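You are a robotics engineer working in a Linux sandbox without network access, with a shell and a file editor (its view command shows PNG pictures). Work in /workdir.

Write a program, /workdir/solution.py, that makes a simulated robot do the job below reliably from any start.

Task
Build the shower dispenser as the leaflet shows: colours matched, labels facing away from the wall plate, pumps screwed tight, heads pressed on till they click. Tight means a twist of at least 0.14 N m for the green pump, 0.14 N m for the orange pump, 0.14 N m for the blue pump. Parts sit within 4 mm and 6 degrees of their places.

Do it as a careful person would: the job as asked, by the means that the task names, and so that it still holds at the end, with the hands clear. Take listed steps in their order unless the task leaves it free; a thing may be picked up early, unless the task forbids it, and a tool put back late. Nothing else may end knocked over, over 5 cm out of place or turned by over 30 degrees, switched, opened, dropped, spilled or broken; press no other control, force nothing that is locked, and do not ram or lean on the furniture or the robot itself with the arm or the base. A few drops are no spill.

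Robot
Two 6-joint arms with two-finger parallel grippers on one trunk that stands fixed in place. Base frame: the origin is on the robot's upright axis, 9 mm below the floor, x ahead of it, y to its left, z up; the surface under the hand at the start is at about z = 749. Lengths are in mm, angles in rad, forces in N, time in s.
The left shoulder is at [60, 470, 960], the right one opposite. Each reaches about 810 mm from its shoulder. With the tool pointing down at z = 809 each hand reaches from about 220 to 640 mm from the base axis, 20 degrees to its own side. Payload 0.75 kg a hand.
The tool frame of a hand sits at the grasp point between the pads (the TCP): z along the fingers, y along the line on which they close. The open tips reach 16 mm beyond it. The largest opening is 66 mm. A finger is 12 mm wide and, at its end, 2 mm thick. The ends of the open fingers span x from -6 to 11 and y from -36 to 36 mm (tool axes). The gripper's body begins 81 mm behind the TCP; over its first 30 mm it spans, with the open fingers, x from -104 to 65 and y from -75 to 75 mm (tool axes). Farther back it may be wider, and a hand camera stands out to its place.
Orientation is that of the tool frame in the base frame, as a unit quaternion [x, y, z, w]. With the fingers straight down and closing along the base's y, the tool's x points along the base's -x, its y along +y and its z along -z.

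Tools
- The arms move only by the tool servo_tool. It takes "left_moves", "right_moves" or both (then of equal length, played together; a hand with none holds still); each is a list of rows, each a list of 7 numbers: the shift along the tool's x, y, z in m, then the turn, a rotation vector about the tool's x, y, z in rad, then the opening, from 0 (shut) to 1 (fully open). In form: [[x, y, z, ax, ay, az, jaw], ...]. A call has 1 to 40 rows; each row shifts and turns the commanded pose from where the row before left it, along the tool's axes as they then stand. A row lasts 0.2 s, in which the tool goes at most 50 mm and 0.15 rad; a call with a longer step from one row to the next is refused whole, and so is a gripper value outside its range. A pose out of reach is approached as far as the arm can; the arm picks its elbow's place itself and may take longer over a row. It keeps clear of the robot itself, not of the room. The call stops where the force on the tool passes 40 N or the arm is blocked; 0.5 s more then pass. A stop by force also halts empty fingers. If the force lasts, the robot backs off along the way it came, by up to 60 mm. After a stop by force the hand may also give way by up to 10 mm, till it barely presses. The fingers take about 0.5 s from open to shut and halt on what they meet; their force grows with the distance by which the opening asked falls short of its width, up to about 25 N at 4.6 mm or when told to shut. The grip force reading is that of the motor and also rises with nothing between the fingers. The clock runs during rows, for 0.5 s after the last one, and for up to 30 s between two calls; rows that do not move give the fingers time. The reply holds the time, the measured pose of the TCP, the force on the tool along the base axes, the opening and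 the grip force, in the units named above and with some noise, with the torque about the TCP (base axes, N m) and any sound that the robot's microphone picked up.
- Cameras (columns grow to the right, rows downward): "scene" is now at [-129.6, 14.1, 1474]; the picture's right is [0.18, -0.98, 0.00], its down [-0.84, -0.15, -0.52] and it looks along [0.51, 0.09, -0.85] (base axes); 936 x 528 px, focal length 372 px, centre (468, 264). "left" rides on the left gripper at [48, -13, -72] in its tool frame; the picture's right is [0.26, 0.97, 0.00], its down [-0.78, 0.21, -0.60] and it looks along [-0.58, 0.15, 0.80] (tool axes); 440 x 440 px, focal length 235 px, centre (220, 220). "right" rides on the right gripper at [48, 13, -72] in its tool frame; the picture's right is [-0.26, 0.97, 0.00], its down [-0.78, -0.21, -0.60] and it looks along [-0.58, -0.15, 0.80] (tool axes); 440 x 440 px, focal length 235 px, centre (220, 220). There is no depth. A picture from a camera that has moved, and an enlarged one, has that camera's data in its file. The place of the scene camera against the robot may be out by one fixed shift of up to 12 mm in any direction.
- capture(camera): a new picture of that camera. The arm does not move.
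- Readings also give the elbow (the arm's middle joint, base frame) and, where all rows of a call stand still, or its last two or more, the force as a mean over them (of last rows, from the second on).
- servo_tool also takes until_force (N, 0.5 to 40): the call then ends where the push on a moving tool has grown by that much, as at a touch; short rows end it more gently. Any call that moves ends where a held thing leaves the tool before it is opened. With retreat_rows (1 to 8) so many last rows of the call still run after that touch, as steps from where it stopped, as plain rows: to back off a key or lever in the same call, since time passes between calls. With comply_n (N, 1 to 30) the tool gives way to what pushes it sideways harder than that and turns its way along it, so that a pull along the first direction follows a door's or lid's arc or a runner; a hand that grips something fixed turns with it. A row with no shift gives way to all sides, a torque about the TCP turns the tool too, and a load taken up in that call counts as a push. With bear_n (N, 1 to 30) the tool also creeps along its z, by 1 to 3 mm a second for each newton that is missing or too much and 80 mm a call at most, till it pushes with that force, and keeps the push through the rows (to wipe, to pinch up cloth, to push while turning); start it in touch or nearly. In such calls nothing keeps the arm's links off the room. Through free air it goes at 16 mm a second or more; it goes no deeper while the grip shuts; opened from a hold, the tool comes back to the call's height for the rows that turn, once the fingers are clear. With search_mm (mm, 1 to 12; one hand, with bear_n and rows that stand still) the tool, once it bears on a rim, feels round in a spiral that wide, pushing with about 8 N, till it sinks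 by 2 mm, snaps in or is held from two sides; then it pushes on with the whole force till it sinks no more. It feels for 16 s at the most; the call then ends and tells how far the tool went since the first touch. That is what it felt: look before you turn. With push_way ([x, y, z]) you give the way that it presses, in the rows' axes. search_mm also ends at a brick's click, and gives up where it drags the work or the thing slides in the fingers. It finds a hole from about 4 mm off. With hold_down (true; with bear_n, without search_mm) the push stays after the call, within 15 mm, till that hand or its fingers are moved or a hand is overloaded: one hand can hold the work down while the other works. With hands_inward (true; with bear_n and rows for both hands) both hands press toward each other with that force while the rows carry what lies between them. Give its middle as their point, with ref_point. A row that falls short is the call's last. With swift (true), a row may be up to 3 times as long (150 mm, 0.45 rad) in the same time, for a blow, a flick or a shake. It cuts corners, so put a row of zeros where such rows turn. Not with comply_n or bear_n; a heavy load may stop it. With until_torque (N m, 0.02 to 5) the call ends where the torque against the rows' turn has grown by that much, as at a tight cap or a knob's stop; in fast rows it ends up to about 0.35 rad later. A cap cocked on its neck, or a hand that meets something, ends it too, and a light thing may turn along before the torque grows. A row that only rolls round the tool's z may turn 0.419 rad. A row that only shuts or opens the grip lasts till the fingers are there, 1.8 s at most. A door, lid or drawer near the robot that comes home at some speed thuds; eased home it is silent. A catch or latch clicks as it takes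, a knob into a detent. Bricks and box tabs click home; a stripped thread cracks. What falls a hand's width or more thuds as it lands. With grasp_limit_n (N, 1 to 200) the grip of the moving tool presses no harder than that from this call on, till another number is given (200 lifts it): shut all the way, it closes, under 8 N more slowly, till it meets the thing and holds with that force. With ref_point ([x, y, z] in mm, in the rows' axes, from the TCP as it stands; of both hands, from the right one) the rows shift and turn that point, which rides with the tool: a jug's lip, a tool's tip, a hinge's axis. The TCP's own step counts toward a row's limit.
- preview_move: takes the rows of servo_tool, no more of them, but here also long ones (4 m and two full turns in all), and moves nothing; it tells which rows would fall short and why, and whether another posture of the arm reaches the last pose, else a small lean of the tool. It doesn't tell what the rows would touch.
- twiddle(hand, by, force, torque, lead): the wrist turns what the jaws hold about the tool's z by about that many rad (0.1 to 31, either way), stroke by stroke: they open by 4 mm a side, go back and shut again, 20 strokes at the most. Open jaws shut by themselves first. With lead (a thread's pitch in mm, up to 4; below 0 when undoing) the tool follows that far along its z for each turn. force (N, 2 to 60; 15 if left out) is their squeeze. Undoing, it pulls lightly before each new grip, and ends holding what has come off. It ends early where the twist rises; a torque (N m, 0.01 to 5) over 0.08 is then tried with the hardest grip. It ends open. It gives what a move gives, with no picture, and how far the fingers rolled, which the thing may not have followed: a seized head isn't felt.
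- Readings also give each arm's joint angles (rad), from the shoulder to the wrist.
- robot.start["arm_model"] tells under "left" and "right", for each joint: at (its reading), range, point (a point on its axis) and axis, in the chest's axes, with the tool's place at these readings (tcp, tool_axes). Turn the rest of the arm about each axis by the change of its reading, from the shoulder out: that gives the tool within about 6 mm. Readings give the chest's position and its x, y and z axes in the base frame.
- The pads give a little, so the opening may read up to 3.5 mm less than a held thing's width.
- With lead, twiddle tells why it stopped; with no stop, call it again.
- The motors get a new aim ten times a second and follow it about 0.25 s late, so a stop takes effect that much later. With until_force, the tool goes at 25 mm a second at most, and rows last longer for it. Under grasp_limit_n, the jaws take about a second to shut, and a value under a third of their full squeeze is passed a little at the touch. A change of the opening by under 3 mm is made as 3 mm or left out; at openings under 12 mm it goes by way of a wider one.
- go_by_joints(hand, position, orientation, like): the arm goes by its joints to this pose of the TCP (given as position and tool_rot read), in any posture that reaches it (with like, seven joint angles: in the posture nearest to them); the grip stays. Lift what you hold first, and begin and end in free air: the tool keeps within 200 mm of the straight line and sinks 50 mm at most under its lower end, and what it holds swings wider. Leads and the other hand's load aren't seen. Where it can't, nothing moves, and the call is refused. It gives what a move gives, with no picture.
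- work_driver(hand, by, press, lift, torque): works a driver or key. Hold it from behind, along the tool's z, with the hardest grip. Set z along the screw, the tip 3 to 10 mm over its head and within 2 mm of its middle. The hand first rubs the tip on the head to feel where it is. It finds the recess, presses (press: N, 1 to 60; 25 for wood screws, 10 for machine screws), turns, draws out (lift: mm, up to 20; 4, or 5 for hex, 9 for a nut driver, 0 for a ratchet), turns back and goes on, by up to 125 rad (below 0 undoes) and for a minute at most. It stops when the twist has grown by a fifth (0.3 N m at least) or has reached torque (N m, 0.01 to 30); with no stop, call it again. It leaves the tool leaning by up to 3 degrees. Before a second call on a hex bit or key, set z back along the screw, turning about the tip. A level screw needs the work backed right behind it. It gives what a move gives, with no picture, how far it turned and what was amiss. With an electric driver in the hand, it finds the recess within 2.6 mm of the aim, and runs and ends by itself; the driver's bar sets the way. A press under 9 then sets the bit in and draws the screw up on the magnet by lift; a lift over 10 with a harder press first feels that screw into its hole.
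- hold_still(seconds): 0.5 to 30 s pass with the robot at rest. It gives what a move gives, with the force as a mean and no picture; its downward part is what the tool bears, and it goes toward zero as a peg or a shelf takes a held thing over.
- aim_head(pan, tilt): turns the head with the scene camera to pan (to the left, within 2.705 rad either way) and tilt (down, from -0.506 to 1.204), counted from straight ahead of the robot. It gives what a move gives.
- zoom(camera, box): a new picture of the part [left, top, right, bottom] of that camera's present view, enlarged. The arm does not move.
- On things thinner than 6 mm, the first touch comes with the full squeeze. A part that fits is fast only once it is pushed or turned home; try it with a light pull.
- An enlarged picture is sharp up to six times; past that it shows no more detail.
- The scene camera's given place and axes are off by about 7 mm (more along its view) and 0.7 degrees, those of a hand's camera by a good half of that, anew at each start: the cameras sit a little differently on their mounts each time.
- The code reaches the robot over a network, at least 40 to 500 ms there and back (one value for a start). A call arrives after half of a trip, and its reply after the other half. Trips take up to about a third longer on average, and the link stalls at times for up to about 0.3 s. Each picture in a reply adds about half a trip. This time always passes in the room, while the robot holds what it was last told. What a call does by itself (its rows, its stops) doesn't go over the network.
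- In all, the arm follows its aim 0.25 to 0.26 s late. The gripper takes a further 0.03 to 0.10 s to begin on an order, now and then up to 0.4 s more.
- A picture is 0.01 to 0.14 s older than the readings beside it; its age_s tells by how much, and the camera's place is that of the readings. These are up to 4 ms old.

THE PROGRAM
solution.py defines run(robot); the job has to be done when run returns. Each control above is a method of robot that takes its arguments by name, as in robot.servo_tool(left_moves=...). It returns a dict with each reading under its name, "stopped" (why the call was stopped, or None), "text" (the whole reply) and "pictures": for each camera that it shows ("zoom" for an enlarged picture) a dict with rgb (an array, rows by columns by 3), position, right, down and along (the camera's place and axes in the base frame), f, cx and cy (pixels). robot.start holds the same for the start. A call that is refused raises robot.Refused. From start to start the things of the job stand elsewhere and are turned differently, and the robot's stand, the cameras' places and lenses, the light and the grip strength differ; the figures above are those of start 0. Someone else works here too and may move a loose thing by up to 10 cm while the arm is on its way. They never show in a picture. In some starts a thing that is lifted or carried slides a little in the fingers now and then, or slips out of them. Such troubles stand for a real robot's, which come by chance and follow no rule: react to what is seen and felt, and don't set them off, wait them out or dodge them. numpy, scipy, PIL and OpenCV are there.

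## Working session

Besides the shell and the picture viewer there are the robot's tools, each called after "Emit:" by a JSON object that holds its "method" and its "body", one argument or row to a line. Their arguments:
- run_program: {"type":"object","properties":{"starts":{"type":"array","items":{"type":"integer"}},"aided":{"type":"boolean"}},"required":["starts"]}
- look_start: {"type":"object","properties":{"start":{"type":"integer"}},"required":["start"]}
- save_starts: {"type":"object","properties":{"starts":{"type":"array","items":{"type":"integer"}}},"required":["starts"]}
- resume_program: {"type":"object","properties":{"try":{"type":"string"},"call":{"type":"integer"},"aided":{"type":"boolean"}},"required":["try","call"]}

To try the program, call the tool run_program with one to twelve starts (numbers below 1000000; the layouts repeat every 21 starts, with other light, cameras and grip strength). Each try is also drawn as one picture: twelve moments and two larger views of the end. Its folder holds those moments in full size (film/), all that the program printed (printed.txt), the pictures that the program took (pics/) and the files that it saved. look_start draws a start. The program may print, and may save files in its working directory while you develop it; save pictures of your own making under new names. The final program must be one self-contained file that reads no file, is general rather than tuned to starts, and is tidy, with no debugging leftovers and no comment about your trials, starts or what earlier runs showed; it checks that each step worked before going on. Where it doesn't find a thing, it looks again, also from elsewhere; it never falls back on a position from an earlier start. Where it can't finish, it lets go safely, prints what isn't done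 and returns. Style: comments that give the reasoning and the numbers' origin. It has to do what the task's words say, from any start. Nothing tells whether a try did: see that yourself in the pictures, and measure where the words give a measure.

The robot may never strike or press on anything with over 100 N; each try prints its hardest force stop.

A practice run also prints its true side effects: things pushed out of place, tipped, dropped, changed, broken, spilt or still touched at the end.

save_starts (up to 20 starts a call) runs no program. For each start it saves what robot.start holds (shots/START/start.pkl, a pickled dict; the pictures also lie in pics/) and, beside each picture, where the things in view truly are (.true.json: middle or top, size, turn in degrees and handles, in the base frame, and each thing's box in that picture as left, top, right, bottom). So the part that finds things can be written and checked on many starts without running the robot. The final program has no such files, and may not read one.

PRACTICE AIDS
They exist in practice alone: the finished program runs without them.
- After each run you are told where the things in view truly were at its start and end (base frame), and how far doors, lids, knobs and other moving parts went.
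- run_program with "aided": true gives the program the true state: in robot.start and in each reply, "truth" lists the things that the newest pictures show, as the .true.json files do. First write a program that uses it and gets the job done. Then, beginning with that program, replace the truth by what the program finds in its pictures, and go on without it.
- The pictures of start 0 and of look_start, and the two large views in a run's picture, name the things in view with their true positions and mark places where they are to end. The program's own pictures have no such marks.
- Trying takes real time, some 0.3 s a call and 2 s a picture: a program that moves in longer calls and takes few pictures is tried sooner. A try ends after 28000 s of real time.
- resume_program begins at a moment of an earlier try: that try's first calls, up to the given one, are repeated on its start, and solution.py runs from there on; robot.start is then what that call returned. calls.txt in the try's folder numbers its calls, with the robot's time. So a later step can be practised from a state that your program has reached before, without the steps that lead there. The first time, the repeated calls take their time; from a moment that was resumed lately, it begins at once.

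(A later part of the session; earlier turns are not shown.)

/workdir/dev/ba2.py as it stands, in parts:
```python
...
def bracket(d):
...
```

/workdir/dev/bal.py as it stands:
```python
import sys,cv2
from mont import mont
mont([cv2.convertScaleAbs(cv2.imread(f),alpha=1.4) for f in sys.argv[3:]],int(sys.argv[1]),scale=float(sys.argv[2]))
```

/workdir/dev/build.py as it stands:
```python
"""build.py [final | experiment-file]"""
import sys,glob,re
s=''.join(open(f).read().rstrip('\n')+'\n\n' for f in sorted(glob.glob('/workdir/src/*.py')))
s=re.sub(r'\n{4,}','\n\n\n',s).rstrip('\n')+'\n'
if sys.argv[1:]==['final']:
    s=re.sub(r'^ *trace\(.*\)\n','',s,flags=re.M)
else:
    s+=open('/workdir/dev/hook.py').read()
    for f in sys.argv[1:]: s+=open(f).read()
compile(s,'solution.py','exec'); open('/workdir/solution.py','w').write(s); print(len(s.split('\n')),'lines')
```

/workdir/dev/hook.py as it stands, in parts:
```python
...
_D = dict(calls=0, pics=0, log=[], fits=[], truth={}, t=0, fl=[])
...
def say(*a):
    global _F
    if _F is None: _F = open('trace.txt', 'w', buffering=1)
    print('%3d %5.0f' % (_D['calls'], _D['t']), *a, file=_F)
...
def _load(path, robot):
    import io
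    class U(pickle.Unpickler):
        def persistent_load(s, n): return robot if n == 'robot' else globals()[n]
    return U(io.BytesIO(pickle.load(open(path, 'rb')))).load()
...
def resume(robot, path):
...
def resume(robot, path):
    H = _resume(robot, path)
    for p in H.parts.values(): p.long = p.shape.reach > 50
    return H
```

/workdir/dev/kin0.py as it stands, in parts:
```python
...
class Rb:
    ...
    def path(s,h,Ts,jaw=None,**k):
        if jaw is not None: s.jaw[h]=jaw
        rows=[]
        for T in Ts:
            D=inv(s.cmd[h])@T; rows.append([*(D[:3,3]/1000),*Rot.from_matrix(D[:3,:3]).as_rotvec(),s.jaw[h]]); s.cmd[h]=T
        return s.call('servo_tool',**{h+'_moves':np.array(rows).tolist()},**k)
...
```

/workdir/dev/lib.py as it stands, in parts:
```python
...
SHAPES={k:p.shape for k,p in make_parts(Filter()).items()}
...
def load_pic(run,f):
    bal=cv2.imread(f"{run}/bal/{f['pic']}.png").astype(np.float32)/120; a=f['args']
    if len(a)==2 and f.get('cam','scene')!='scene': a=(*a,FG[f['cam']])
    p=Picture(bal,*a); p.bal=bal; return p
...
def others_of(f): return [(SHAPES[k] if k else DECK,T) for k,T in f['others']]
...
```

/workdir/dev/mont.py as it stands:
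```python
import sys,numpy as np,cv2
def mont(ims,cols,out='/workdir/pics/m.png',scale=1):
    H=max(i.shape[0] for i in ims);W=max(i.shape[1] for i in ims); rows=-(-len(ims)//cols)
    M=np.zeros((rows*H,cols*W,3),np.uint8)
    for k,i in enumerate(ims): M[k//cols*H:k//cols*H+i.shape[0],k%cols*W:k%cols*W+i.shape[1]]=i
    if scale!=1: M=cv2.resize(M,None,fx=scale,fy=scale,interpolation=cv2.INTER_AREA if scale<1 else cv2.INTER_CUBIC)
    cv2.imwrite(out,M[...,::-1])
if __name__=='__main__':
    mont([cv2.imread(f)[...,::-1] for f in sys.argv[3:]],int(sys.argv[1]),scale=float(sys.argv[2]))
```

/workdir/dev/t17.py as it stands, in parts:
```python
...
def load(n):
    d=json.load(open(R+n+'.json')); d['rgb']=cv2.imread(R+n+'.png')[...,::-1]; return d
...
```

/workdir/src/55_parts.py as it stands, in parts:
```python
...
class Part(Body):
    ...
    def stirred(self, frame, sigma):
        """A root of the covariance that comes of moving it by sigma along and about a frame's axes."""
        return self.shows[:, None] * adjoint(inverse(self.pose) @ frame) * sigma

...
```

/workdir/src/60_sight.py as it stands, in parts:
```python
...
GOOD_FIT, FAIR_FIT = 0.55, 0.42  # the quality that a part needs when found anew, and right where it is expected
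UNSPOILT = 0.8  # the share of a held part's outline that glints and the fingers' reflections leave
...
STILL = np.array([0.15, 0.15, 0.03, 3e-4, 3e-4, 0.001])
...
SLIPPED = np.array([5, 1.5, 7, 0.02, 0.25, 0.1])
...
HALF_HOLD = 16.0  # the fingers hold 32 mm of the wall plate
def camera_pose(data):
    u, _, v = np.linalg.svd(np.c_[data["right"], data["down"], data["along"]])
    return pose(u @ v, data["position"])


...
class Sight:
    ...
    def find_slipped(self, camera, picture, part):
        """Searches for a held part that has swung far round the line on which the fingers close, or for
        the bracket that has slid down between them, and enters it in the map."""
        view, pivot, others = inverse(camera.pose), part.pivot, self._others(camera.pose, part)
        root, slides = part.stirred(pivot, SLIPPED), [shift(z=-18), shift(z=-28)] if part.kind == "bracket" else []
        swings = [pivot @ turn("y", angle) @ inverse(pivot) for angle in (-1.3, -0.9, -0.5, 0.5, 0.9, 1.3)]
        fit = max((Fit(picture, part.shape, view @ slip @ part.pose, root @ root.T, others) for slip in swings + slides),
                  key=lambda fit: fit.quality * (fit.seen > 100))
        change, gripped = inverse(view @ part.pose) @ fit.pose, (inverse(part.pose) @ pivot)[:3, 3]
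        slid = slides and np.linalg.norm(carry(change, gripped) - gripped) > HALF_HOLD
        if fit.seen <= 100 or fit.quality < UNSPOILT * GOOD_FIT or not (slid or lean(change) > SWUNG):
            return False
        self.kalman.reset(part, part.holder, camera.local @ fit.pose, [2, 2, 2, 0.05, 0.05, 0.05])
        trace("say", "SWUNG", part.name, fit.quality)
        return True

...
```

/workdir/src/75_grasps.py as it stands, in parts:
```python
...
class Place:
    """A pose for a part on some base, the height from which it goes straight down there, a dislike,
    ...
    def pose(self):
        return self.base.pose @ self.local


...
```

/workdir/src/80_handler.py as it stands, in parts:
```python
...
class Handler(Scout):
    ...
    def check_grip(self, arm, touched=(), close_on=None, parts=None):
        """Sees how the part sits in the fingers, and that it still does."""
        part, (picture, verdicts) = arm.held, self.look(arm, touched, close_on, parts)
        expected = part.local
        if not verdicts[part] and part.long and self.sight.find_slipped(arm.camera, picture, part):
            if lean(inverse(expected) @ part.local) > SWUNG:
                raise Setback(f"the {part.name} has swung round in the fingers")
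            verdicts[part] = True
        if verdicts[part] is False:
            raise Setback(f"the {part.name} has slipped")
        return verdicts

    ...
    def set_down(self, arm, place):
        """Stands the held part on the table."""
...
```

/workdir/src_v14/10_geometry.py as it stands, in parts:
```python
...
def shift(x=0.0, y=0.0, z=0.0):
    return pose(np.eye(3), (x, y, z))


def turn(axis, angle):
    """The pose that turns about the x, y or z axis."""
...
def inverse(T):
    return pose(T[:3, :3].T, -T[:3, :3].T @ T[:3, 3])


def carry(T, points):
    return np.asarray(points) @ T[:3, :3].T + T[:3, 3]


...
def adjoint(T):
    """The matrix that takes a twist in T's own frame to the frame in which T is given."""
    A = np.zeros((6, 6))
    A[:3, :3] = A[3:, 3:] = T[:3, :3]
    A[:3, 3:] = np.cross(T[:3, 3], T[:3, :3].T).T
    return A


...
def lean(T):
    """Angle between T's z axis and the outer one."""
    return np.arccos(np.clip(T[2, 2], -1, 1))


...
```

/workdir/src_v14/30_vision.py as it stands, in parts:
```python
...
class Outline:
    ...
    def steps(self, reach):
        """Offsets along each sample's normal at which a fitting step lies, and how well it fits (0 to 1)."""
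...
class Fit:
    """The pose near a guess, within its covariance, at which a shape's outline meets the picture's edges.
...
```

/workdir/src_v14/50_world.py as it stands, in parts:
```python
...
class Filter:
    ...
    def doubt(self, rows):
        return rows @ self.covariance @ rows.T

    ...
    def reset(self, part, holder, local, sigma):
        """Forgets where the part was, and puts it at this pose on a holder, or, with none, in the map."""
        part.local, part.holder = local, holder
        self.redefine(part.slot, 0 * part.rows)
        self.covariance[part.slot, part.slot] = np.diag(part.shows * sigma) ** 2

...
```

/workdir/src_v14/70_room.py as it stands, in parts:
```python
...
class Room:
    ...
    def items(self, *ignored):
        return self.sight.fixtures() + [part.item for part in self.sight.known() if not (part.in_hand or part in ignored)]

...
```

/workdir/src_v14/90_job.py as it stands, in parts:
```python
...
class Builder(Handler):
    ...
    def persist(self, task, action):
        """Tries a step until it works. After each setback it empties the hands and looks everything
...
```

```bash
cd /workdir && cat runs/106_start258/printed.txt | cut -c1-200 | head; cut -c1-190 runs/106_start258/trace.txt | head -60
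```

```text
 39     0   SITE 8.311530185917038 [480. 360.] -30.00000000000003
 39     0  plan bracket left w 3 at [353.1 -32.1 786.1] tilt 20 q [1.  0.9 1.2 0.3 0.8 2.3] cost 1.2
 40   109     mv l   [357. -27. 864.] miss [-0.9  0.1 -2.3] [ 2  5 -2 -5  3 -2] F [-10  12   2] op 66.0
 41   109   look l bbo:0.77 pl:0.51 gpu:0.77 gco:0.81 bco:0.84 bhe:0.86 br:0.77 br:0.78
 41   109  plan bracket left w 3 at [352.2 -32.2 786.3] tilt 20 q [1.  0.9 1.2 0.3 0.8 2.2] cost 0.4
 42   112     mv l   [358. -31. 834.] miss [ 1.   1.7 -0.7] [-4 -2  8  7 -4 -8] F [0 1 5] op 15.6
 43   113     mv l   [357. -34. 826.] miss [-0.7 -0.1 -1.1] [  3  -2   8  -4 -11   7] F [1 0 3] op 15.6
 44   113   look l br:0.70
 45   115     mv l   [358. -41. 802.] miss [ 0.6 -1.8  1.8] [  2   3 -13  -8   9   9] F [-9 12  4] op 15.6
 46   117     mv l T [356. -41. 792.] miss [-1.   0.2 -0.3] [ 0 -1  4  4 -2 -7] F [ 0 -2  4] op 15.6
 47   118  gripped bracket 3.2 of 3 force 26.1
 48   120     mv l   [355. -37. 816.] miss [ -2.    3.9 -11.4] [-1 16  5  0  3 -6] F [  3  -4 -13] op 3.2
 49   120   look l br:0.74 br:0.83 gpu:0.78 bco:0.84 bhe:0.84 in hand [-0.6 -0.1  0.5 -0.2  0.8  0.3]
 49   120  bring bracket GOAL [480.  360.  732.7] -30
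 51   139     mv l   [538. 350. 835.] miss [ 0.1 -4.1  3.5] [ 0 -7 -1 19  0  1] F [-19   5  -2] op 3.2
 52   139   look l br:0.91 in hand [-0.5 -0.   0.5 -0.1  0.7  0.2]
 53   139   look l gbo:0.72 br:0.91 oco:0.85 in hand [-0.2  0.1  0.9  0.   0.3  0.1]
 54   142     mv l   [539. 353. 804.] miss [ 0.8 -0.5 -0.1] [ 0 -2  3  1 -8 -2] F [ 2 -1  3] op 3.2
 55   144     mv l   [538. 355. 797.] miss [0.  0.2 0.6] [ 0 -3  3  0 -2 -2] F [-2  1  2] op 3.2
 56   145     mv l T [538. 355. 787.] miss [0.5 0.6 0.9] [ 0  2 -7 -2  7  1] F [-18   4   4] op 3.2
 58   149     mv l   [553. 351. 866.] miss [1.4 1.4 6.2] [-3 -8 -8  0  8  2] F [-3  1 -5] op 16.1
 59   149   look l gbo:0.82 oco:0.82 br:0.74 br:0.74
 59   149 STAGE stand the bracket within reach cpu 6 mem ['161', '137']
```

```bash
cd /workdir && ls runs/105_start258; cut -c1-190 runs/105_start258/trace.txt | head -30; cat dev/hook.py | head -120
```

```text
bal
calls.txt
film
film.png
log.pkl
pics
printed.txt
solution.py
state_050.pkl
state_077.pkl
state_097.pkl
state_117.pkl
state_150.pkl
trace.txt
 39     0   SITE 8.311530185917038 [480. 360.] -30.00000000000003
 39     0  plan bracket left w 3 at [353.1 -32.1 786.1] tilt 20 q [1.  0.9 1.2 0.3 0.8 2.3] cost 1.2
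 40   109     mv l   [357. -27. 864.] miss [-0.4  0.5 -2.7] [ 2  4  1 -8 -1  3] F [-9 12  2] op 66.0
 41   109   look l bbo:0.79 pl:0.57 gpu:0.76 gco:0.81 bco:0.83 bhe:0.86 br:0.75 br:0.76
 41   109  plan bracket left w 3 at [352.6 -32.  786.3] tilt 20 q [1.  0.9 1.2 0.3 0.8 2.2] cost 0.4
 42   111     mv l   [358. -31. 835.] miss [ 0.5  1.2 -0.6] [-2  0  2  0  1  0] F [0 1 4] op 15.6
 43   113     mv l   [357. -34. 826.] miss [-0.3  0.3 -1.4] [-1  3  0  4  1 -6] F [-2  4  4] op 15.6
 44   113   look l br:0.72
 45   115     mv l   [358. -41. 801.] miss [ 0.9 -1.9  1.2] [ 1  1 -5  1 -4 -1] F [-8 12  4] op 15.6
 46   116     mv l T [359. -42. 795.] miss [ 1.9 -1.9  2.7] [-1 -3 -2  3 -7 -5] F [-1  1  5] op 15.6
 47   118  gripped bracket 3.2 of 3 force 26.3
 48   119     mv l   [356. -38. 820.] miss [-1.2  1.7 -7.2] [ 1  8  8 -2 -8  2] F [ 4 -6 -6] op 3.2
 49   119   look l br:0.36 br:0.52 gpu:0.78 bco:0.85 bhe:0.81 in hand [ 2.4 -0.6 -1.6  0.3  0.3 -0. ]
 49   119   SWUNG bracket 0.47143450580621354
 50   122     mv l   [355. -25. 861.] miss [-2.5  1.2 -3.3] [ 1  6 -3  1 13  5] F [ 13 -19 -10] op 3.2
 50   122 SETBACK the bracket has swung round in the fingers ['place_bracket', 'bring', 'pick', 'grip', 'check_grip']
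 50   122 STAGE setback cpu 4 mem ['161', '136']
 51   124  bring bracket relay [430.  440.  732.6] -90
 52   132    < servo_tool stopped in row 30 (left hand): the held thing left the tool; the commanded pose is now the measured one ['stopped in row 30 (left hand): the held thing left the too
 52   132     mv l   [406. 169. 968.] miss [ -51.2 -205.7  117.6] [ 251 -209 -222  493   12 1739] F [ 1 -3  1] op 0.0
 54   135     mv l   [ 404.  166. 1052.] miss [-0.1  0.1  8.1] [  0 -11 -11   1   5   2] F [-10   9  -6] op 13.1
 55   144     mv l   [ 302.  642. 1059.] miss [ 2.3  0.2 -0.6] [ 2  6 -4  3 -3 -3] F [8 6 4] op 13.1
 61   144   look s gbo:0.87 obo:0.84 bbo:0.00 bbo:0.05!22 br:0.34!16 br:0.38!13 pl:0.86 gpu:0.82 opu:0.77 bpu:0.84 gco:0.87 bco:0.86 ghe:0.87 ohe:0.75 bhe:0.00 bhe:0.00 +bbo:0.78!24 +br:0.72
 61   144   SITE 7.681052856993786 [480. 360.] -30.00000000000003
 61   144  plan bracket left w 3 at [452.  194.  786.2] tilt 10 q [ 0.7  0.6  1.6 -0.1  0.8  1. ] cost 0.5
 61   144   ASIDE orange collar
 63   168     mv l   [523. 243. 835.] miss [ 3.5 -0.2  3.5] [-2 -3 -6  3 -3 -6] F [-2  1  5] op 66.0
 64   168   look l bbo:0.76 br:0.12 br:0.69 oco:0.00 oco:0.30 bco:0.83
 67   181     mv l   [ 299.  642. 1061.] miss [-0.6  0.3  0.6] [ 4  3 -5 -9  8  5] F [10  7  3] op 66.0
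 73   181   look s gbo:0.87 obo:0.85 bbo:0.77 br:0.30!22 br:0.71 pl:0.86 gpu:0.81 opu:0.78 bpu:0.85 gco:0.87 oco:0.00 oco:0.38 bco:0.87 ghe:0.87 ohe:0.74 bhe:0.85

# ---- dev hooks ----
import pickle, time, traceback, os
np.set_printoptions(precision=1, suppress=True, linewidth=200)
_D = dict(calls=0, pics=0, log=[], fits=[], truth={}, t=0, fl=[])
_COL = {'shampoo':1,'conditioner':2,'body':3,'green':1,'orange':2,'blue':3,'dispenser':METAL,'neck':METAL}
_F = None
def say(*a):
    global _F
    if _F is None: _F = open('trace.txt', 'w', buffering=1)
    print('%3d %5.0f' % (_D['calls'], _D['t']), *a, file=_F)
def _deg(v): return np.r_[v[:3], np.degrees(v[3:])]
def _nm(p): return (p.name[0] if p.material <= 3 else '') + p.kind[:2]
class _Logged:
    def __init__(s, robot): s._r = robot; s.start = robot.start; s.Refused = robot.Refused
    def __getstate__(s): return {'x': 1}
    def __setstate__(s, d): pass
    def __getattr__(s, n):
        if n.startswith('_'): raise AttributeError(n)
        def f(**k):
            _D['calls'] += 1
            r = getattr(s._r, n)(**k); _D['t'] = r.get('t', _D['t'])
            for t in r.get('truth', []) or []:
                w = t['name'].split()
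                if w[-1] != 'leaflet': _D['truth'][w[-1], _COL[w[0]]] = dict(t, call=_D['calls'])
            _D['log'].append((n, k, {a: b for a, b in r.items() if a != 'pictures'}))
            extra = [l for l in r['text'].split('\n') if not l.startswith(('t:', 'left_', 'right_', 'chest', 'head pan', 'left joints', 'right joints', 'stops so far'))]
            if n not in ('capture', 'zoom') and (extra or r['stopped']): say('   <', n, r['stopped'], extra)
            return r
        return f
def trace(kind, *a):
    if kind == 'raw':
        pic, bal, f, c, fg = a; pic.id = '%03d' % _D['calls']; os.makedirs('bal', exist_ok=True)
        cv2.imwrite('bal/%s.png' % pic.id, np.clip(bal * 120 + .5, 0, 255).astype(np.uint8), [cv2.IMWRITE_PNG_COMPRESSION, 1]); pic.args = (f, c, fg)
    elif kind in ('follow', 'found'):
        cam, pic, part, fit = a
        if fit.seen > 0:
            names = {id(p.shape): k for k, p in _D['H'].parts.items()}
            _D['fits'].append(dict(kind=kind, pic=pic.id, args=pic.args, cam=cam.name, part=(part.kind, part.material), guess=fit.guess, cov=fit.covariance, pose=fit.pose, held=part.holder is not None,
                quality=fit.quality, seen=fit.seen, surprise=fit.surprise, campose=cam.pose, q=cam.holder.q if cam.holder else None, others=[(names.get(id(s)), T) for s, T in fit.others]))
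            if fit.seen > 40: _D['fl'].append('%s%s:%.2f' % ('+' if kind == 'found' else '', _nm(part), fit.quality) + ('!%.0f' % fit.surprise if fit.surprise > 12 else ''))
    elif kind == 'look':
        H, arm, v = a
        say('  look', arm.name[0] if arm else 's', ' '.join(_D['fl']), *(['LOST', [_nm(p) for p in v if v[p] is False]] if False in v.values() else []), *(['in hand', _deg(to_twist(inverse(_D['G']) @ inverse(arm.held.local)))] if arm and arm.held else [])); _D['fl'].clear()
    elif kind == 'play':
        arm, q, r, touching = a; qr = np.delete(r[arm.name + '_joint angles'], 2); A = chain(arm.side, q)[2]; B = chain(arm.side, qr)[2]
        _D['log'][-1][2].update(want=q, aim=arm.aim.copy(), way=arm.way.copy(), touching=touching)
        say('    mv', arm.name[0], 'T' if touching else ' ', B[:3, 3].round(0), 'miss', B[:3, 3] - A[:3, 3], ((qr - q) * 1e3).round().astype(int), 'F', np.round(r[arm.name + '_ft_force']).astype(int), 'op', r[arm.name + '_opening'])
    elif kind == 'plan':
        H, part, arm, g, c = a; tool = part.pose @ g.tool
        say(' plan', part.name, arm.name, 'w', g.width, 'at', tool[:3, 3], 'tilt %.0f' % np.degrees(np.pi - lean(tool)), 'q', arm.model.solve(tool), 'cost %.1f' % c)
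    elif kind == 'gripped':
        H, part, arm, g = a; _D['G'] = g.tool; say(' gripped', part.name, arm.opening, 'of', g.width, 'force', arm.reply[arm.name + '_gripper_force'])
    elif kind == 'bring':
        H, part, arm, place, goal = a; say(' bring', part.name, 'GOAL' if goal else 'relay', place.pose[:3, 3], '%.0f' % np.degrees(heading(place.pose)))
    elif kind == 'stage':
        try: pickle.dump(_dump(H), open('state_%03d.pkl' % _D['calls'], 'wb'))
        except Exception as e: say('no state', e)
    elif kind == 'say': say(' ', *a)
    elif kind == 'route':
        if a[0] > 0.4: say('  TIGHT route %.2f' % a[0])
    elif kind == 'setback':
        say('SETBACK', a[1], [f.name for f in traceback.extract_tb(a[1].__traceback__)][1:]); trace('stage', a[0], 'setback')
def _dump(o, memo=None):
    import io
    class P(pickle.Pickler):
        def persistent_id(s, x):
            if isinstance(x, _Logged): return 'robot'
            if isinstance(x, type) and globals().get(x.__name__) is x and x.__name__ != 'Rotation': return x.__name__
            for n in ('DECK', 'LEAFLET'):
                if x is globals()[n]: return n
    b = io.BytesIO(); P(b).dump(o); return b.getvalue()
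def _load(path, robot):
    import io
    class U(pickle.Unpickler):
        def persistent_load(s, n): return robot if n == 'robot' else globals()[n]
    return U(io.BytesIO(pickle.load(open(path, 'rb')))).load()
_init = Scout.__init__
def _init2(s, robot): _D['H'] = s; _init(s, robot)
Scout.__init__ = _init2
_run = run
def run(robot):
    robot = _Logged(robot)
    try: (globals().get('experiment') or _run)(robot)
    except Exception: say(traceback.format_exc()); print(traceback.format_exc()[-700:])
    finally: pickle.dump(dict(log=_D['log'], fits=_D['fits']), open('log.pkl', 'wb'))

def resume(robot, path):
    H = _load('/workdir/runs/' + path, robot); _D['H'] = H; _D['calls'] = int(path[-7:-4]); _D['G'] = np.eye(4)
    for p, q in zip(H.parts.values(), make_parts(Filter()).values()): p.shape, p.rests = q.shape, q.rests
    if not hasattr(H, 'offered'): H.offered, H.seated = set(), {p for p in H.parts.values() if isinstance(p.holder, Part)}
    H.plate = H.parts['plate', METAL]; H.flaws = []; H.turns = getattr(H, 'turns', collections.Counter())
    if not hasattr(H.sight, 'leaflet'):
        run = '/workdir/runs/' + path.split('/')[0]; f = pickle.load(open(run + '/log.pkl', 'rb'))['fits'][0]
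        H.sight.find_leaflet(Picture(cv2.imread(f"{run}/bal/{f['pic']}.png").astype(np.float32) / 120, *f['args']))
    return H
Place.then = None
Sight.front = np.eye(4); Arm.wary = False
_resume = resume
def resume(robot, path):
    H = _resume(robot, path)
    for p in H.parts.values(): p.long = p.shape.reach > 50
    return H
```

```bash
cd /workdir && cat > dev/e_tmp.py <<'E'

def experiment(robot):
    old = _load('/workdir/runs/103_start258/state_039.pkl', robot).bracket.pose
    H = resume(robot, '105_start258/state_050.pkl')
    arm = [a for a in H.arms if a.held][0]; part = arm.held
    G = inverse(old) @ arm.taken_at; _D['G'] = G
    H.kalman.reset(part, part.holder, inverse(G), [2,2,2,.02,.02,.02])
    H.check_grip(arm)
    d = np.linalg.norm(carry(part.local, G[:3, 3])); say('slid', d)
    if d > HALF_HOLD:
        H.set_down(arm, Place(H.table, inverse(H.table.pose) @ arm.taken_at @ inverse(G)))
    for s in H.steps()[2:3]: H.persist(*s)
E
python3 dev/build.py dev/e_tmp.py
```

```text
2966 lines
```

Emit:
{"method": "resume_program", "body": {
  "try": "105_start258",
  "call": 50
}}

```text
start 258: the program ran to its end; ended at 178 s after 27 calls; force stops 0; side effects: none; picture: runs/107_start258/film.png
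truly, at the start (base frame, mm): dispenser bracket middle [381.0, -89.0, 769.0], turned 84.0 degrees; shampoo bottle middle [568.0, 443.0, 806.0], turned 81.0 degrees; green collar middle [345.0, 302.0, 738.0], turned -141.0 degrees; conditioner bottle middle [249.0, 367.0, 806.0], turned -113.0 degrees; orange collar middle [520.0, 199.0, 738.0], turned 139.0 degrees; body wash bottle middle [488.0, 102.0, 806.0], turned 176.0 degrees; blue collar middle [476.0, -25.0, 738.0], turned 174.0 degrees; neck plate middle [241.0, 123.0, 742.0], turned 85.0 degrees; green pump middle [293.0, -125.0, 745.0], turned 137.0 degrees; green pump head middle [334.0, -275.0, 743.0], turned 13.0 degrees; orange pump middle [408.0, -414.0, 745.0], turned -47.0 degrees; orange pump head middle [356.0, -412.0, 743.0], turned 91.0 degrees; blue pump middle [582.0, -289.0, 746.0], turned 157.0 degrees; blue pump head middle [332.0, 117.0, 743.0], turned 95.0 degrees
truly, at the end (base frame, mm): dispenser bracket middle [487.0, 352.0, 769.0], turned -30.0 degrees; shampoo bottle middle [568.0, 443.0, 806.0], turned 81.0 degrees; green collar middle [345.0, 302.0, 738.0], turned -141.0 degrees; conditioner bottle middle [249.0, 367.0, 806.0], turned -113.0 degrees; orange collar middle [520.0, 199.0, 738.0], turned 139.0 degrees; body wash bottle middle [488.0, 102.0, 806.0], turned 176.0 degrees; blue collar middle [476.0, -25.0, 738.0], turned 174.0 degrees; neck plate middle [241.0, 123.0, 742.0], turned 85.0 degrees; green pump middle [293.0, -125.0, 745.0], turned 137.0 degrees; green pump head middle [334.0, -275.0, 743.0], turned 13.0 degrees; orange pump middle [408.0, -414.0, 745.0], turned -47.0 degrees; orange pump head middle [356.0, -412.0, 743.0], turned 91.0 degrees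; blue pump middle [582.0, -289.0, 746.0], turned 157.0 degrees; blue pump head middle [332.0, 117.0, 743.0], turned 95.0 degrees; dispenser leaflet middle [742.0, 79.0, 867.0], turned -102.0 degrees
```

```bash
cd /workdir; cut -c1-190 runs/107_start258/trace.txt | head -40; cat runs/107_start258/printed.txt | head
```

```text
 51     0   look l br:0.48!13 br:0.44!29 gpu:0.63!73 gpu:0.65 bco:0.03 bco:0.69 in hand [-2.9  3.9 -0.9  3.6  2.5 -0.7]
 51     0 slid 4.9413366704970105
 51     0   SITE 8.372673978037177 [480. 360.] -30.00000000000003
 51     0  plan bracket left w 3 at [355.  -21.3 855.1] tilt 17 q [0.9 0.8 1.1 0.3 1.1 2.3] cost 0.5
 52   128     mv l   [362. -22. 932.] miss [ 0.1 -3.5 -3. ] [  5   2   7  -1 -24   0] F [ 1 -3 -7] op 65.8
 53   128   look l pl:0.64 gpu:0.31!37 gpu:0.58 bco:0.05 bco:0.86 bhe:0.83 br:0.26 br:0.47!23 LOST ['br'] in hand [-3.   3.9 -1.1  3.6  2.5 -0.7]
 54   128   look l pl:0.66 gpu:0.55 bco:0.86 bhe:0.83 br:0.34!27 br:0.51!19 in hand [-3.   3.9 -1.2  3.6  2.6 -0.7]
 54   128  plan bracket left w 3 at [348.8 -16.4 786.3] tilt 20 q [0.9 0.8 1.3 0.4 0.8 2.2] cost 0.5
 55   134     mv l   [355. -12. 863.] miss [-0.2 -0.1 -2.2] [-1  8 -7  4  8 -5] F [ 12 -16  -4] op 65.8
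 56   134   look l +br:0.72 pl:0.51 gpu:0.77 gco:0.81!13 oco:0.81 bco:0.85 bhe:0.82 br:0.76 br:0.77 in hand [-240.7  346.7  749.1 -107.9  123.4  -19.1]
 56   134  plan bracket left w 3 at [347.5 -16.3 786.2] tilt 20 q [0.9 0.8 1.3 0.4 0.8 2.2] cost 0.4
 57   137     mv l   [357. -14. 835.] miss [ 1.5  3.3 -0.8] [-7 -1  5  5  4 -8] F [-2  3  4] op 16.1
 58   138     mv l   [354. -19. 827.] miss [-0.7 -0.9 -0. ] [  3  -2   5  -1 -10   5] F [-1  1  4] op 16.1
 59   140     mv l   [353. -18. 825.] miss [-1.8  0.7 -2.4] [1 4 0 0 5 1] F [-8 10  2] op 16.1
 60   141     mv l   [355. -19. 827.] miss [ 0.3 -1.   0.5] [ 2  0 -2 -6 -4  3] F [-2  2  3] op 16.1
 61   141   look l br:0.68 in hand [-240.2  346.4  749.3 -107.7  123.5  -19.1]
 62   143     mv l   [358. -24. 804.] miss [ 3.9 -0.8  4.3] [-5 -4 -5  4 -1 -7] F [-8 10  3] op 16.1
 63   145     mv l T [354. -26. 791.] miss [-0.3 -0.9 -0.8] [ 2  3 -3 -1 -1  0] F [-5  9  4] op 16.1
 64   146  gripped bracket 3.2 of 3 force 26.1
 65   148     mv l   [351. -21. 818.] miss [-2.8  3.9 -9.7] [ 2 12  7 -9  3 12] F [  2  -4 -13] op 3.2
 66   148   look l br:0.85 gpu:0.76 bco:0.81 bhe:0.84 in hand [ 0.6 -0.2  0.4 -0.   0.2  0.5]
 66   148  bring bracket GOAL [480.  360.  732.7] -30
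 68   167     mv l   [543. 349. 833.] miss [ 3.6 -5.5  0.9] [  2   5 -17  18  -5  -1] F [ 4 -2  1] op 3.2
 69   167   look l br:0.93 in hand [ 0.9 -0.   0.3  0.1 -0.   0.3]
 70   167   look l gbo:0.73 br:0.93 oco:0.82 in hand [ 1.1  0.1  0.9  0.2 -0.1  0.2]
 71   170     mv l   [539. 354. 802.] miss [-1.4  0.7 -2.6] [-2  8 -4  2  7 -3] F [ 3 -1  0] op 3.2
 72   171     mv l   [537. 356. 795.] miss [-2.   0.7 -1.8] [ 1  0  8 -2 -1 -1] F [ 7 -4 -1] op 3.2
 73   173     mv l   [539. 355. 794.] miss [ 0.  -0.2 -0.5] [ 1 -1  3  0 -4  4] F [ 5 -2 -2] op 3.2
 74   174     mv l T [541. 354. 790.] miss [ 1.7 -0.6  4.4] [ 0 -8 -1  0  0 -1] F [-13   3   1] op 3.2
 76   178     mv l   [554. 350. 874.] miss [0.3 1.  8.3] [ -2 -21   9   0  -1   1] F [ 5 -1 -7] op 16.1
 77   178   look l gbo:0.83 oco:0.82 br:0.75 br:0.76
 77   178 STAGE stand the bracket within reach cpu 8 mem ['150', '150']
```

```bash
cd /workdir && grep -n "def follow" -A48 src/60_sight.py; grep -n "def look" -A40 src/78_scout.py | head -70
```

```text
202:    def follow(self, camera, picture, part, stirs=(STILL, MOVED)):
203-        """Fits a part near its place in the map, and takes a good fit in. Returns True if it is there,
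204-        False if it clearly is not, and None if the picture cannot tell.
205-
206-        stirs are ever wider doubts about how far it has moved; the map takes over the first that explains it.
207-        """
208-        guess, rows = relative(part, camera)
209-        if part.kind == "rack":
210-            return True
211-        if picture.focal < 0.55 * np.linalg.norm(carry(guess, part.anchor)):  # pixels a mm
212-            return None
213-        others, doubt, best, missing = self._others(camera.pose, part), self.kalman.doubt(rows), None, True
214-        for sigma in stirs:
215-            root = part.stirred(part.footing.pivot, sigma)
216-            fit = Fit(picture, part.shape, guess, doubt + root @ root.T, others)
217-            if part.in_hand:
218-                fit.quality /= UNSPOILT
219-            trace("follow", camera, picture, part, fit)
220-            quality = fit.quality * (fit.surprise < 22)  # chance leaves 1 in 1000 above 22
221-            missing &= quality < 0.27 if fit.seen > 40 else sigma is not stirs[0]
222-            expected = sigma is stirs[0] and np.linalg.norm(fit.twist[:3]) < 8
223-            needed = FAIR_FIT if expected else max(GOOD_FIT, best[0].quality + 0.08 if best else 0)
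224-            if fit.seen > 40 and quality > needed:
225-                best = fit, sigma, root @ root.T
226-            if fit.seen <= 40 or (best and (sigma is STILL or fit.quality > 0.8)):
227-                break
228-        if best is None:
229-            return False if missing else None
230-        fit, sigma, stir = best
231-        share = max((0.17, 0.45, 1), key=lambda share: fit.evidence(doubt + share ** 2 * stir))
232-        self.kalman.loosen(part.footing, share * sigma)
233-        self.kalman.update(rows, fit.info, fit.pull)
234-        built_in = any(other.holder is part for other in self.known()) or part.footing is not part and stirs[0] is STILL
235-        if part.kind in ("plate", "bracket") and not built_in:
236-            self._slide_by_pitch(picture, part, fit)
237-        return True
238-
239-    def _slide_by_pitch(self, picture, part, fit):
240-        """Holes and pockets repeat, so a part that was shoved by their pitch still fits fairly well where it was.
241-        The map slides it along if that explains more outline than chance would (0.3 of it), by most of an end's 54 mm."""
242-        def merit(x):
243-            slid = Fit(picture, part.shape, fit.pose @ shift(x), np.diag(0.4 * TOUCHED) ** 2, fit.others)
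244-            return slid.seen * (slid.quality - 0.3) - 40 * (x != 0)
245-
246-        self.kalman.reframe(part, shift(max(STATION.values(), key=merit)))
247-
248-    def _patches(self, camera, picture, part):
249-        """Boxes round the patches of the part's material, over the table, that no known thing explains."""
250-        mask = cv2.morphologyEx((picture.label == part.material).astype(np.uint8), cv2.MORPH_OPEN,
37:    def look(self, arm, touched=(), close_on=None, parts=None):
38-        """Brings the map up to date with a picture from the hand. Returns it, and the verdict on each part."""
39-        picture = self.sight.picture(arm.camera, close_on)
40-        verdicts = {}
41-        for part in sorted(parts or self.sight.known(), key=lambda part: part in touched):
42-            stirs = (GRIPPED, SLIPPED) if part.in_hand else (TOUCHED if part in touched else STILL, MOVED)
43-            verdicts[part] = self.sight.follow(arm.camera, picture, part, stirs)
44-        trace("look", self, arm, verdicts)
45-        return picture, verdicts
46-
47-    def survey(self):
48-        """Looks the whole table over with the scene camera, for parts that are new or have moved."""
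49-        for arm in self.arms:
50-            self.park(arm)
51-        sight, missed = self.sight, {part: part.pose for part in self.lost}
52-        if sight.scene is None:
53-            sight.aim_scene_camera()
54-        picture = sight.panorama()
55-        sight.find_leaflet(picture)
56-        verdicts = {part: part.known and sight.follow(sight.scene, picture, part) for part in self.parts.values()}
57-        stack = [part for part in sight.known() if part.footing is self.bracket]
58-        if len(stack) > 1 and np.mean([verdicts[part] is True for part in stack]) < 0.4:
59-            sight.find_stack(picture, stack)
60-            verdicts.update({part: sight.follow(sight.scene, picture, part) for part in stack})
61-        # A part that is half hidden is found once the thing in front of it is in the map.
62-        for part in 2 * list(self.parts.values()):
63-            rests = part.rests if part in self.lost else part.rests[:1]
64-            if not verdicts[part] and part.holder is None and sight.find(sight.scene, picture, part, rests):
65-                verdicts[part] = True
66-        self.lost |= {part for part in sight.loose() if verdicts[part] is False}
67-        # A part that seems to be just where it was missed still has to be seen from close by.
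68-        self.lost -= {part for part, T in missed.items() if verdicts[part] and np.linalg.norm((part.pose - T)[:3, 3]) > 8}
69-        sight.find_leaflet(picture)  # again, now that the parts have told the table's height
70-        trace("look", self, None, verdicts)
71-        return picture
72-
73-    def calibrate(self, arm):
74-        """Looks at the table in five unlike postures, which sorts out the errors of the arm and its camera."""
75-        height = self.table.pose[2, 3] + 215
76-        for waist, radius, tilt, swing, roll in ((0.2, 340, 0, 0, -0.3), (0.95, 430, 0.25, -0.9, 1.3),
77-                                                 (0.7, 520, 0, 0, 2.6), (0.6, 590, 0.55, 0.8, -0.4),
```

```bash
cd /workdir && python3 - <<'E'
import sys; sys.path.insert(0,'dev'); from sub import sub
sub('src/60_sight.py','''        root, slides = part.stirred(pivot, SLIPPED), [shift(z=-18), shift(z=-28)] if part.kind == "bracket" else []
        swings = [pivot @ turn("y", angle) @ inverse(pivot) for angle in (-1.3, -0.9, -0.5, 0.5, 0.9, 1.3)]
        fit = max((Fit(picture, part.shape, view @ slip @ part.pose, root @ root.T, others) for slip in swings + slides),
                  key=lambda fit: fit.quality * (fit.seen > 100))
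        change, gripped = inverse(view @ part.pose) @ fit.pose, (inverse(part.pose) @ pivot)[:3, 3]
        slid = slides and np.linalg.norm(carry(change, gripped) - gripped) > HALF_HOLD
''','''        root, slides = part.stirred(pivot, SLIPPED), part.kind == "bracket"
        if slides:
            slips = [shift(z=-depth) for depth in (0, 18, 28)]
        else:
            slips = [pivot @ turn("y", swing) @ inverse(pivot) for swing in (-1.3, -0.9, -0.5, 0.5, 0.9, 1.3)]
        fit = max((Fit(picture, part.shape, view @ slip @ part.pose, root @ root.T, others) for slip in slips),
                  key=lambda fit: fit.quality * (fit.seen > 100))
        change, gripped = inverse(view @ part.pose) @ fit.pose, (inverse(part.pose) @ pivot)[:3, 3]
        slid = slides and np.linalg.norm(carry(change, gripped) - gripped) > HALF_HOLD
''')
sub('src/80_handler.py','''        expected = part.local
        if not verdicts[part] and part.long and self.sight.find_slipped(arm.camera, picture, part):
''','''        # The bracket's upright edges fit fairly well even when it has slid down, so it is always in doubt.
        expected, in_doubt = part.local, part.kind == "bracket" or part.long and not verdicts[part]
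        if in_doubt and self.sight.find_slipped(arm.camera, picture, part):
''')
E
python3 dev/build.py dev/e_tmp.py
```

```text
2970 lines
```

Emit:
{"method": "resume_program", "body": {
  "try": "105_start258",
  "call": 50
}}

```text
start 258: the program ran to its end; ended at 123 s after 1 calls; force stops 0; side effects: none; picture: runs/108_start258/film.png
truly, at the start (base frame, mm): dispenser bracket middle [381.0, -89.0, 769.0], turned 84.0 degrees; shampoo bottle middle [568.0, 443.0, 806.0], turned 81.0 degrees; green collar middle [345.0, 302.0, 738.0], turned -141.0 degrees; conditioner bottle middle [249.0, 367.0, 806.0], turned -113.0 degrees; orange collar middle [520.0, 199.0, 738.0], turned 139.0 degrees; body wash bottle middle [488.0, 102.0, 806.0], turned 176.0 degrees; blue collar middle [476.0, -25.0, 738.0], turned 174.0 degrees; neck plate middle [241.0, 123.0, 742.0], turned 85.0 degrees; green pump middle [293.0, -125.0, 745.0], turned 137.0 degrees; green pump head middle [334.0, -275.0, 743.0], turned 13.0 degrees; orange pump middle [408.0, -414.0, 745.0], turned -47.0 degrees; orange pump head middle [356.0, -412.0, 743.0], turned 91.0 degrees; blue pump middle [582.0, -289.0, 746.0], turned 157.0 degrees; blue pump head middle [332.0, 117.0, 743.0], turned 95.0 degrees
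truly, at the end (base frame, mm): dispenser bracket middle [377.0, -74.0, 769.0], turned 83.0 degrees; shampoo bottle middle [568.0, 443.0, 806.0], turned 81.0 degrees; green collar middle [345.0, 302.0, 738.0], turned -141.0 degrees; conditioner bottle middle [249.0, 367.0, 806.0], turned -113.0 degrees; orange collar middle [520.0, 199.0, 738.0], turned 139.0 degrees; body wash bottle middle [488.0, 102.0, 806.0], turned 176.0 degrees; blue collar middle [476.0, -25.0, 738.0], turned 174.0 degrees; neck plate middle [241.0, 123.0, 742.0], turned 85.0 degrees; green pump middle [293.0, -125.0, 745.0], turned 137.0 degrees; green pump head middle [334.0, -275.0, 743.0], turned 13.0 degrees; orange pump middle [408.0, -414.0, 745.0], turned -47.0 degrees; orange pump head middle [356.0, -412.0, 743.0], turned 91.0 degrees; blue pump middle [582.0, -289.0, 746.0], turned 157.0 degrees; blue pump head middle [332.0, 117.0, 743.0], turned 95.0 degrees; dispenser leaflet middle [742.0, 79.0, 867.0], turned -102.0 degrees
Traceback (most recent call last):
  File "solution.py", line 2938, in run
    try: (globals().get('experiment') or _run)(robot)
         ~~~~~~~~~~~~~~~~~~~~~~~~~~~~~~~~~~~~~^^^^^^^
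  File "solution.py", line 2965, in experiment
    H.check_grip(arm)
    ~~~~~~~~~~~~^^^^^
  File "solution.py", line 2170, in check_grip
    raise Setback(f"the {part.name} has swung round in the fingers")
<run_path>.Setback: the bracket has swung round in the fingers
```

```bash
cd /workdir && cut -c1-190 runs/108_start258/trace.txt | head -5; tail -3 runs/108_start258/calls.txt | cut -c1-200; python3 dev/bal.py 4 0.8 runs/105_start258/bal/049.png runs/106_start258/bal/049.png runs/107_start258/bal/051.png runs/108_start258/bal/051.png; python3 - <<'E'
import pickle
for r in ('107','108'):
    D=pickle.load(open(f'/workdir/runs/{r}_start258/log.pkl','rb'))
    print({k:v for k,v in D['log'][0][2].items() if k.startswith('left') or k=='t'})
E
```

```text
 51     0   look l br:0.48!13 br:0.42!30 gpu:0.63!73 gpu:0.65 bco:0.02 bco:0.69 in hand [-2.7  3.9 -1.6  3.4  2.3 -0.8]
 51     0   SWUNG bracket 0.5096618176390335
 51     0 Traceback (most recent call last):
  File "solution.py", line 2938, in run
    try: (globals().get('experiment') or _run)(robot)
49 119.7 s capture
50 122.7 s servo_tool
51 123.1 s capture
{}
{}
```

View /workdir/pics/m.png

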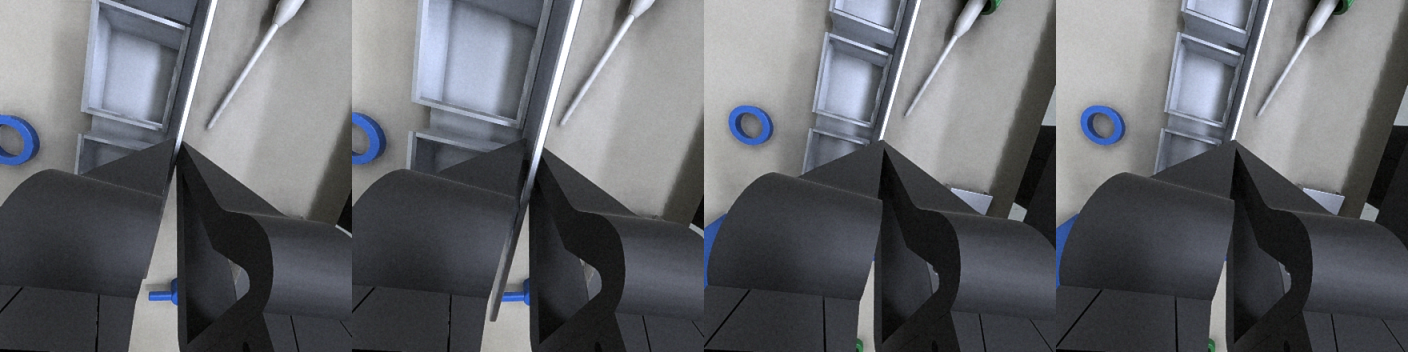

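```bash
cd /workdir && cat > dev/t28.py <<'E'
from lib import *
np.set_printoptions(precision=2,suppress=True)
def mount(s): return camera_pose(dict(right=[-s*.26,.97,0],down=[-.78,-s*.21,-.6],along=[-.58,-s*.15,.8],position=[48,s*13,-72]))
for r in ['104_start258','105_start258','106_start258','107_start258']:
    run,D=load(r); F={}
    for f in D['fits']:
        if f['kind']=='follow' and f['held'] and f['cam']!='scene' and f['part'][0]=='bracket': F.setdefault(f['pic'],f)
    for n,f in F.items():
        pic=load_pic(run,f); sh=SHAPES[f['part']]; P=inverse(mount(1 if f['cam']=='right' else -1))@shift(2.5,0,10); G=f['guess']; C=f['campose']
        root=adjoint(inverse(G)@P)*SLIPPED; out=[]
        for d in (0,18,28):
            a=Fit(pic,sh,inverse(C)@shift(z=-d)@C@G,root@root.T,others_of(f)); dd=inverse(P)@a.pose@inverse(G)@P
            out+=[np.array([a.quality*(a.seen>100),np.linalg.norm(dd[:3,3]),lean(inverse(G)@a.pose)])]
        print(r[:3],n,'%.2f'%f['quality'],*out)
E
cd dev && python3 t28.py; cd ..; cat > dev/e_tmp.py <<'E'

def experiment(robot):
    global HALF_HOLD
    H = resume(robot, '103_start258/state_039.pkl')
    HALF_HOLD = -1
    sd = H.set_down
    def set_down(*a):
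        global HALF_HOLD
        HALF_HOLD = 16; del H.set_down; sd(*a)
    H.set_down = set_down
    for s in H.steps()[2:3]: H.persist(*s)
E
python3 dev/build.py dev/e_tmp.py
```

```text
104 093 0.43 [ 0.69 32.95  0.15] [ 0.7  32.73  0.15] [ 0.37 40.44  0.52]
104 155 0.92 [0.71 5.99 0.01] [ 0.29 18.73  0.68] [ 0.25 57.82  0.21]
104 161 0.84 [0.76 0.43 0.03] [ 0.43 12.1   0.51] [ 0.42 31.82  0.25]
104 162 0.86 [0.77 1.99 0.04] [ 0.51 14.09  0.37] [ 0.46 39.32  0.51]
105 049 0.36 [ 0.55 19.86  0.05] [ 0.55 20.2   0.05] [ 0.58 21.58  0.05]
105 140 0.83 [0.58 1.2  0.02] [0.57 1.32 0.02] [ 0.37 15.67  0.12]
105 143 0.91 [0.77 1.02 0.02] [ 0.35 15.06  0.32] [ 0.37 33.28  0.41]
105 144 0.91 [0.75 1.06 0.02] [0.76 0.55 0.01] [ 0.37 37.19  0.4 ]
106 049 0.74 [0.6  2.5  0.01] [ 0.52 14.89  0.28] [ 0.55 22.27  0.12]
106 052 0.91 [0.72 0.68 0.01] [ 0.52 11.72  0.35] [ 0.46 24.69  0.19]
106 053 0.91 [0.59 4.03 0.05] [ 0.5  12.24  0.34] [ 0.44 24.75  0.4 ]
107 051 0.48 [ 0.32 33.13  0.71] [ 0.33 58.85  0.74] [ 0.42 51.41  0.58]
107 053 0.26 [ 0.44 29.24  0.62] [ 0.41 64.29  0.8 ] [ 0.51 56.12  0.65]
107 054 0.34 [ 0.39 29.14  0.62] [ 0.35 42.62  0.66] [ 0.39 74.32  0.61]
107 066 0.85 [0.7 0.6 0. ] [ 0.58 17.67  0.21] [ 0.52 23.88  0.21]
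107 069 0.93 [0.69 0.55 0.01] [ 0.48 13.12  0.35] [ 0.43 23.75  0.23]
107 070 0.93 [0.71 0.6  0.02] [ 0.45 20.28  0.51] [ 0.48 21.54  0.26]
2969 lines
```

Emit:
{"method": "resume_program", "body": {
  "try": "103_start258",
  "call": 39
}}

```text
start 258: the program ran to its end; ended at 197 s after 46 calls; force stops 0; side effects: none; picture: runs/109_start258/film.png
truly, at the start (base frame, mm): dispenser bracket middle [381.0, -89.0, 769.0], turned 84.0 degrees; shampoo bottle middle [568.0, 443.0, 806.0], turned 81.0 degrees; green collar middle [345.0, 302.0, 738.0], turned -141.0 degrees; conditioner bottle middle [249.0, 367.0, 806.0], turned -113.0 degrees; orange collar middle [520.0, 199.0, 738.0], turned 139.0 degrees; body wash bottle middle [488.0, 102.0, 806.0], turned 176.0 degrees; blue collar middle [476.0, -25.0, 738.0], turned 174.0 degrees; neck plate middle [241.0, 123.0, 742.0], turned 85.0 degrees; green pump middle [293.0, -125.0, 745.0], turned 137.0 degrees; green pump head middle [334.0, -275.0, 743.0], turned 13.0 degrees; orange pump middle [408.0, -414.0, 745.0], turned -47.0 degrees; orange pump head middle [356.0, -412.0, 743.0], turned 91.0 degrees; blue pump middle [582.0, -289.0, 746.0], turned 157.0 degrees; blue pump head middle [332.0, 117.0, 743.0], turned 95.0 degrees
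truly, at the end (base frame, mm): dispenser bracket middle [462.0, 356.0, 769.0], turned -30.0 degrees; shampoo bottle middle [568.0, 443.0, 806.0], turned 81.0 degrees; green collar middle [345.0, 302.0, 738.0], turned -141.0 degrees; conditioner bottle middle [249.0, 367.0, 806.0], turned -113.0 degrees; orange collar middle [520.0, 199.0, 738.0], turned 139.0 degrees; body wash bottle middle [488.0, 102.0, 806.0], turned 176.0 degrees; blue collar middle [476.0, -25.0, 738.0], turned 174.0 degrees; neck plate middle [241.0, 123.0, 742.0], turned 85.0 degrees; green pump middle [293.0, -125.0, 745.0], turned 137.0 degrees; green pump head middle [334.0, -275.0, 743.0], turned 13.0 degrees; orange pump middle [408.0, -414.0, 745.0], turned -47.0 degrees; orange pump head middle [356.0, -412.0, 743.0], turned 91.0 degrees; blue pump middle [582.0, -289.0, 746.0], turned 157.0 degrees; blue pump head middle [332.0, 117.0, 743.0], turned 95.0 degrees; dispenser leaflet middle [742.0, 79.0, 867.0], turned -102.0 degrees
Trying to stand the bracket within reach: the bracket has slid in the fingers
```

```bash
cd /workdir && cut -c1-170 runs/109_start258/trace.txt | sed -n 12,26p; python3 - <<'E'
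import sys; sys.path.insert(0,'dev'); from sub import sub
sub('src/60_sight.py','''        if slides:
            slips = [shift(z=-depth) for depth in (0, 18, 28)]
        else:
''','''        if slides:
            if Fit(picture, part.shape, view @ part.pose, np.diag(STILL) ** 2, others).quality > UNSPOILT * GOOD_FIT:
                return False
            slips = [shift(z=-depth) for depth in (0, 18, 28)]
        else:
''')
sub('src/80_handler.py','''so it is always in doubt.''','''so a fair fit proves nothing.''')
E
sed -i 's/^        print(r\[:3\],n,.*/        print(r[:3],n,"%.2f %.2f"%(f["quality"],Fit(pic,sh,f["pose"],np.diag(STILL)**2,others_of(f)).quality))/' dev/t28.py; cd dev; python3 t28.py | paste -sd'|'; cd ..; grep -n "def find_slipped" -A24 src/60_sight.py
```

```text
 48   120     mv l   [355. -36. 816.] miss [ -2.3   4.3 -11.6] [ -2  12  16   5  -8 -10] F [  3  -4 -14] op 3.2
 49   120   look l br:0.86 gpu:0.78 bco:0.84 bhe:0.84 in hand [-0.6 -0.1 -0.4 -0.2  0.8  0.3]
 49   120   SWUNG bracket 0.6902258937805535
 50   120   look l br:0.79 br:0.89 gpu:0.78 bco:0.81 bhe:0.84 in hand [-1.  -0.1  0.1 -0.   1.3  0.4]
 51   124     mv l   [355. -39. 810.] miss [-1.4 -0.9  1. ] [ 3  0 -3 -1  5  9] F [ 14 -20 -11] op 3.2
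 52   125     mv l   [358. -38. 804.] miss [0.2 1.5 2.4] [-3 -7  4  2  6 -3] F [-7 10  1] op 3.2
 53   127     mv l T [361. -42. 795.] miss [ 3.4 -2.3  3.7] [ -2  -1 -10  -2  -3   3] F [-10  13   2] op 3.2
 55   131     mv l   [364. -34. 878.] miss [ 1.2 -4.   7.6] [  4 -12   0  -3 -17   0] F [ 11 -16  -6] op 16.1
 56   131   look l gpu:0.67 bco:0.84 bhe:0.83 br:0.77 br:0.78
 57   133     mv l   [358. -26. 866.] miss [1.1 0.6 0.9] [-3 -1  0  4  2  1] F [-10  13   0] op 16.1
 57   133 SETBACK the bracket has slid in the fingers ['place_bracket', 'bring', 'pick', 'grip']
 57   133 STAGE setback cpu 6 mem ['162', '137']
 58   139     mv l   [ 304.  642. 1060.] miss [4.  0.3 0.3] [  7  10 -11   0  -1   5] F [9 6 2] op 16.1
 64   139   look s gbo:0.87 obo:0.84 bbo:0.86 br:0.76 pl:0.86 gpu:0.82 opu:0.78 bpu:0.85 gco:0.87 oco:0.86 bco:0.87 ghe:0.87 ohe:0.76 bhe:0.87
 64   139   SITE 8.225486779091229 [460. 360.] -30.00000000000003
104 093 0.43 0.35|104 155 0.92 0.74|104 161 0.84 0.69|104 162 0.86 0.69|105 049 0.36 0.31|105 140 0.83 0.57|105 143 0.91 0.74|105 144 0.91 0.73|106 049 0.74 0.60|106 052 0.91 0.67|106 053 0.91 0.67|107 051 0.48 0.40|107 053 0.26 0.22|107 054 0.34 0.27|107 066 0.85 0.69|107 069 0.93 0.71|107 070 0.93 0.71
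339:    def find_slipped(self, camera, picture, part):
340-        """Searches for a held part that has swung far round the line on which the fingers close, or for
341-        the bracket that has slid down between them, and enters it in the map."""
342-        view, pivot, others = inverse(camera.pose), part.pivot, self._others(camera.pose, part)
343-        root, slides = part.stirred(pivot, SLIPPED), part.kind == "bracket"
344-        if slides:
345-            if Fit(picture, part.shape, view @ part.pose, np.diag(STILL) ** 2, others).quality > UNSPOILT * GOOD_FIT:
346-                return False
347-            slips = [shift(z=-depth) for depth in (0, 18, 28)]
348-        else:
349-            slips = [pivot @ turn("y", swing) @ inverse(pivot) for swing in (-1.3, -0.9, -0.5, 0.5, 0.9, 1.3)]
350-        fit = max((Fit(picture, part.shape, view @ slip @ part.pose, root @ root.T, others) for slip in slips),
351-                  key=lambda fit: fit.quality * (fit.seen > 100))
352-        change, gripped = inverse(view @ part.pose) @ fit.pose, (inverse(part.pose) @ pivot)[:3, 3]
353-        slid = slides and np.linalg.norm(carry(change, gripped) - gripped) > HALF_HOLD
354-        if fit.seen <= 100 or fit.quality < UNSPOILT * GOOD_FIT or not (slid or lean(change) > SWUNG):
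355-            return False
356-        self.kalman.reset(part, part.holder, camera.local @ fit.pose, [2, 2, 2, 0.05, 0.05, 0.05])
357-        trace("say", "SWUNG", part.name, fit.quality)
358-        return True
359-
360-    def find_stack(self, panorama, stack):
361-        """Slides and turns a stack of parts over the table to where the picture best shows their colours."""
362-        footing, slides = stack[0].footing, np.arange(-120, 121, 8)
363-        poses, merit = footing.pose @ level_poses(slides, slides, np.arange(-0.9, 0.91, 0.09)), 0
```

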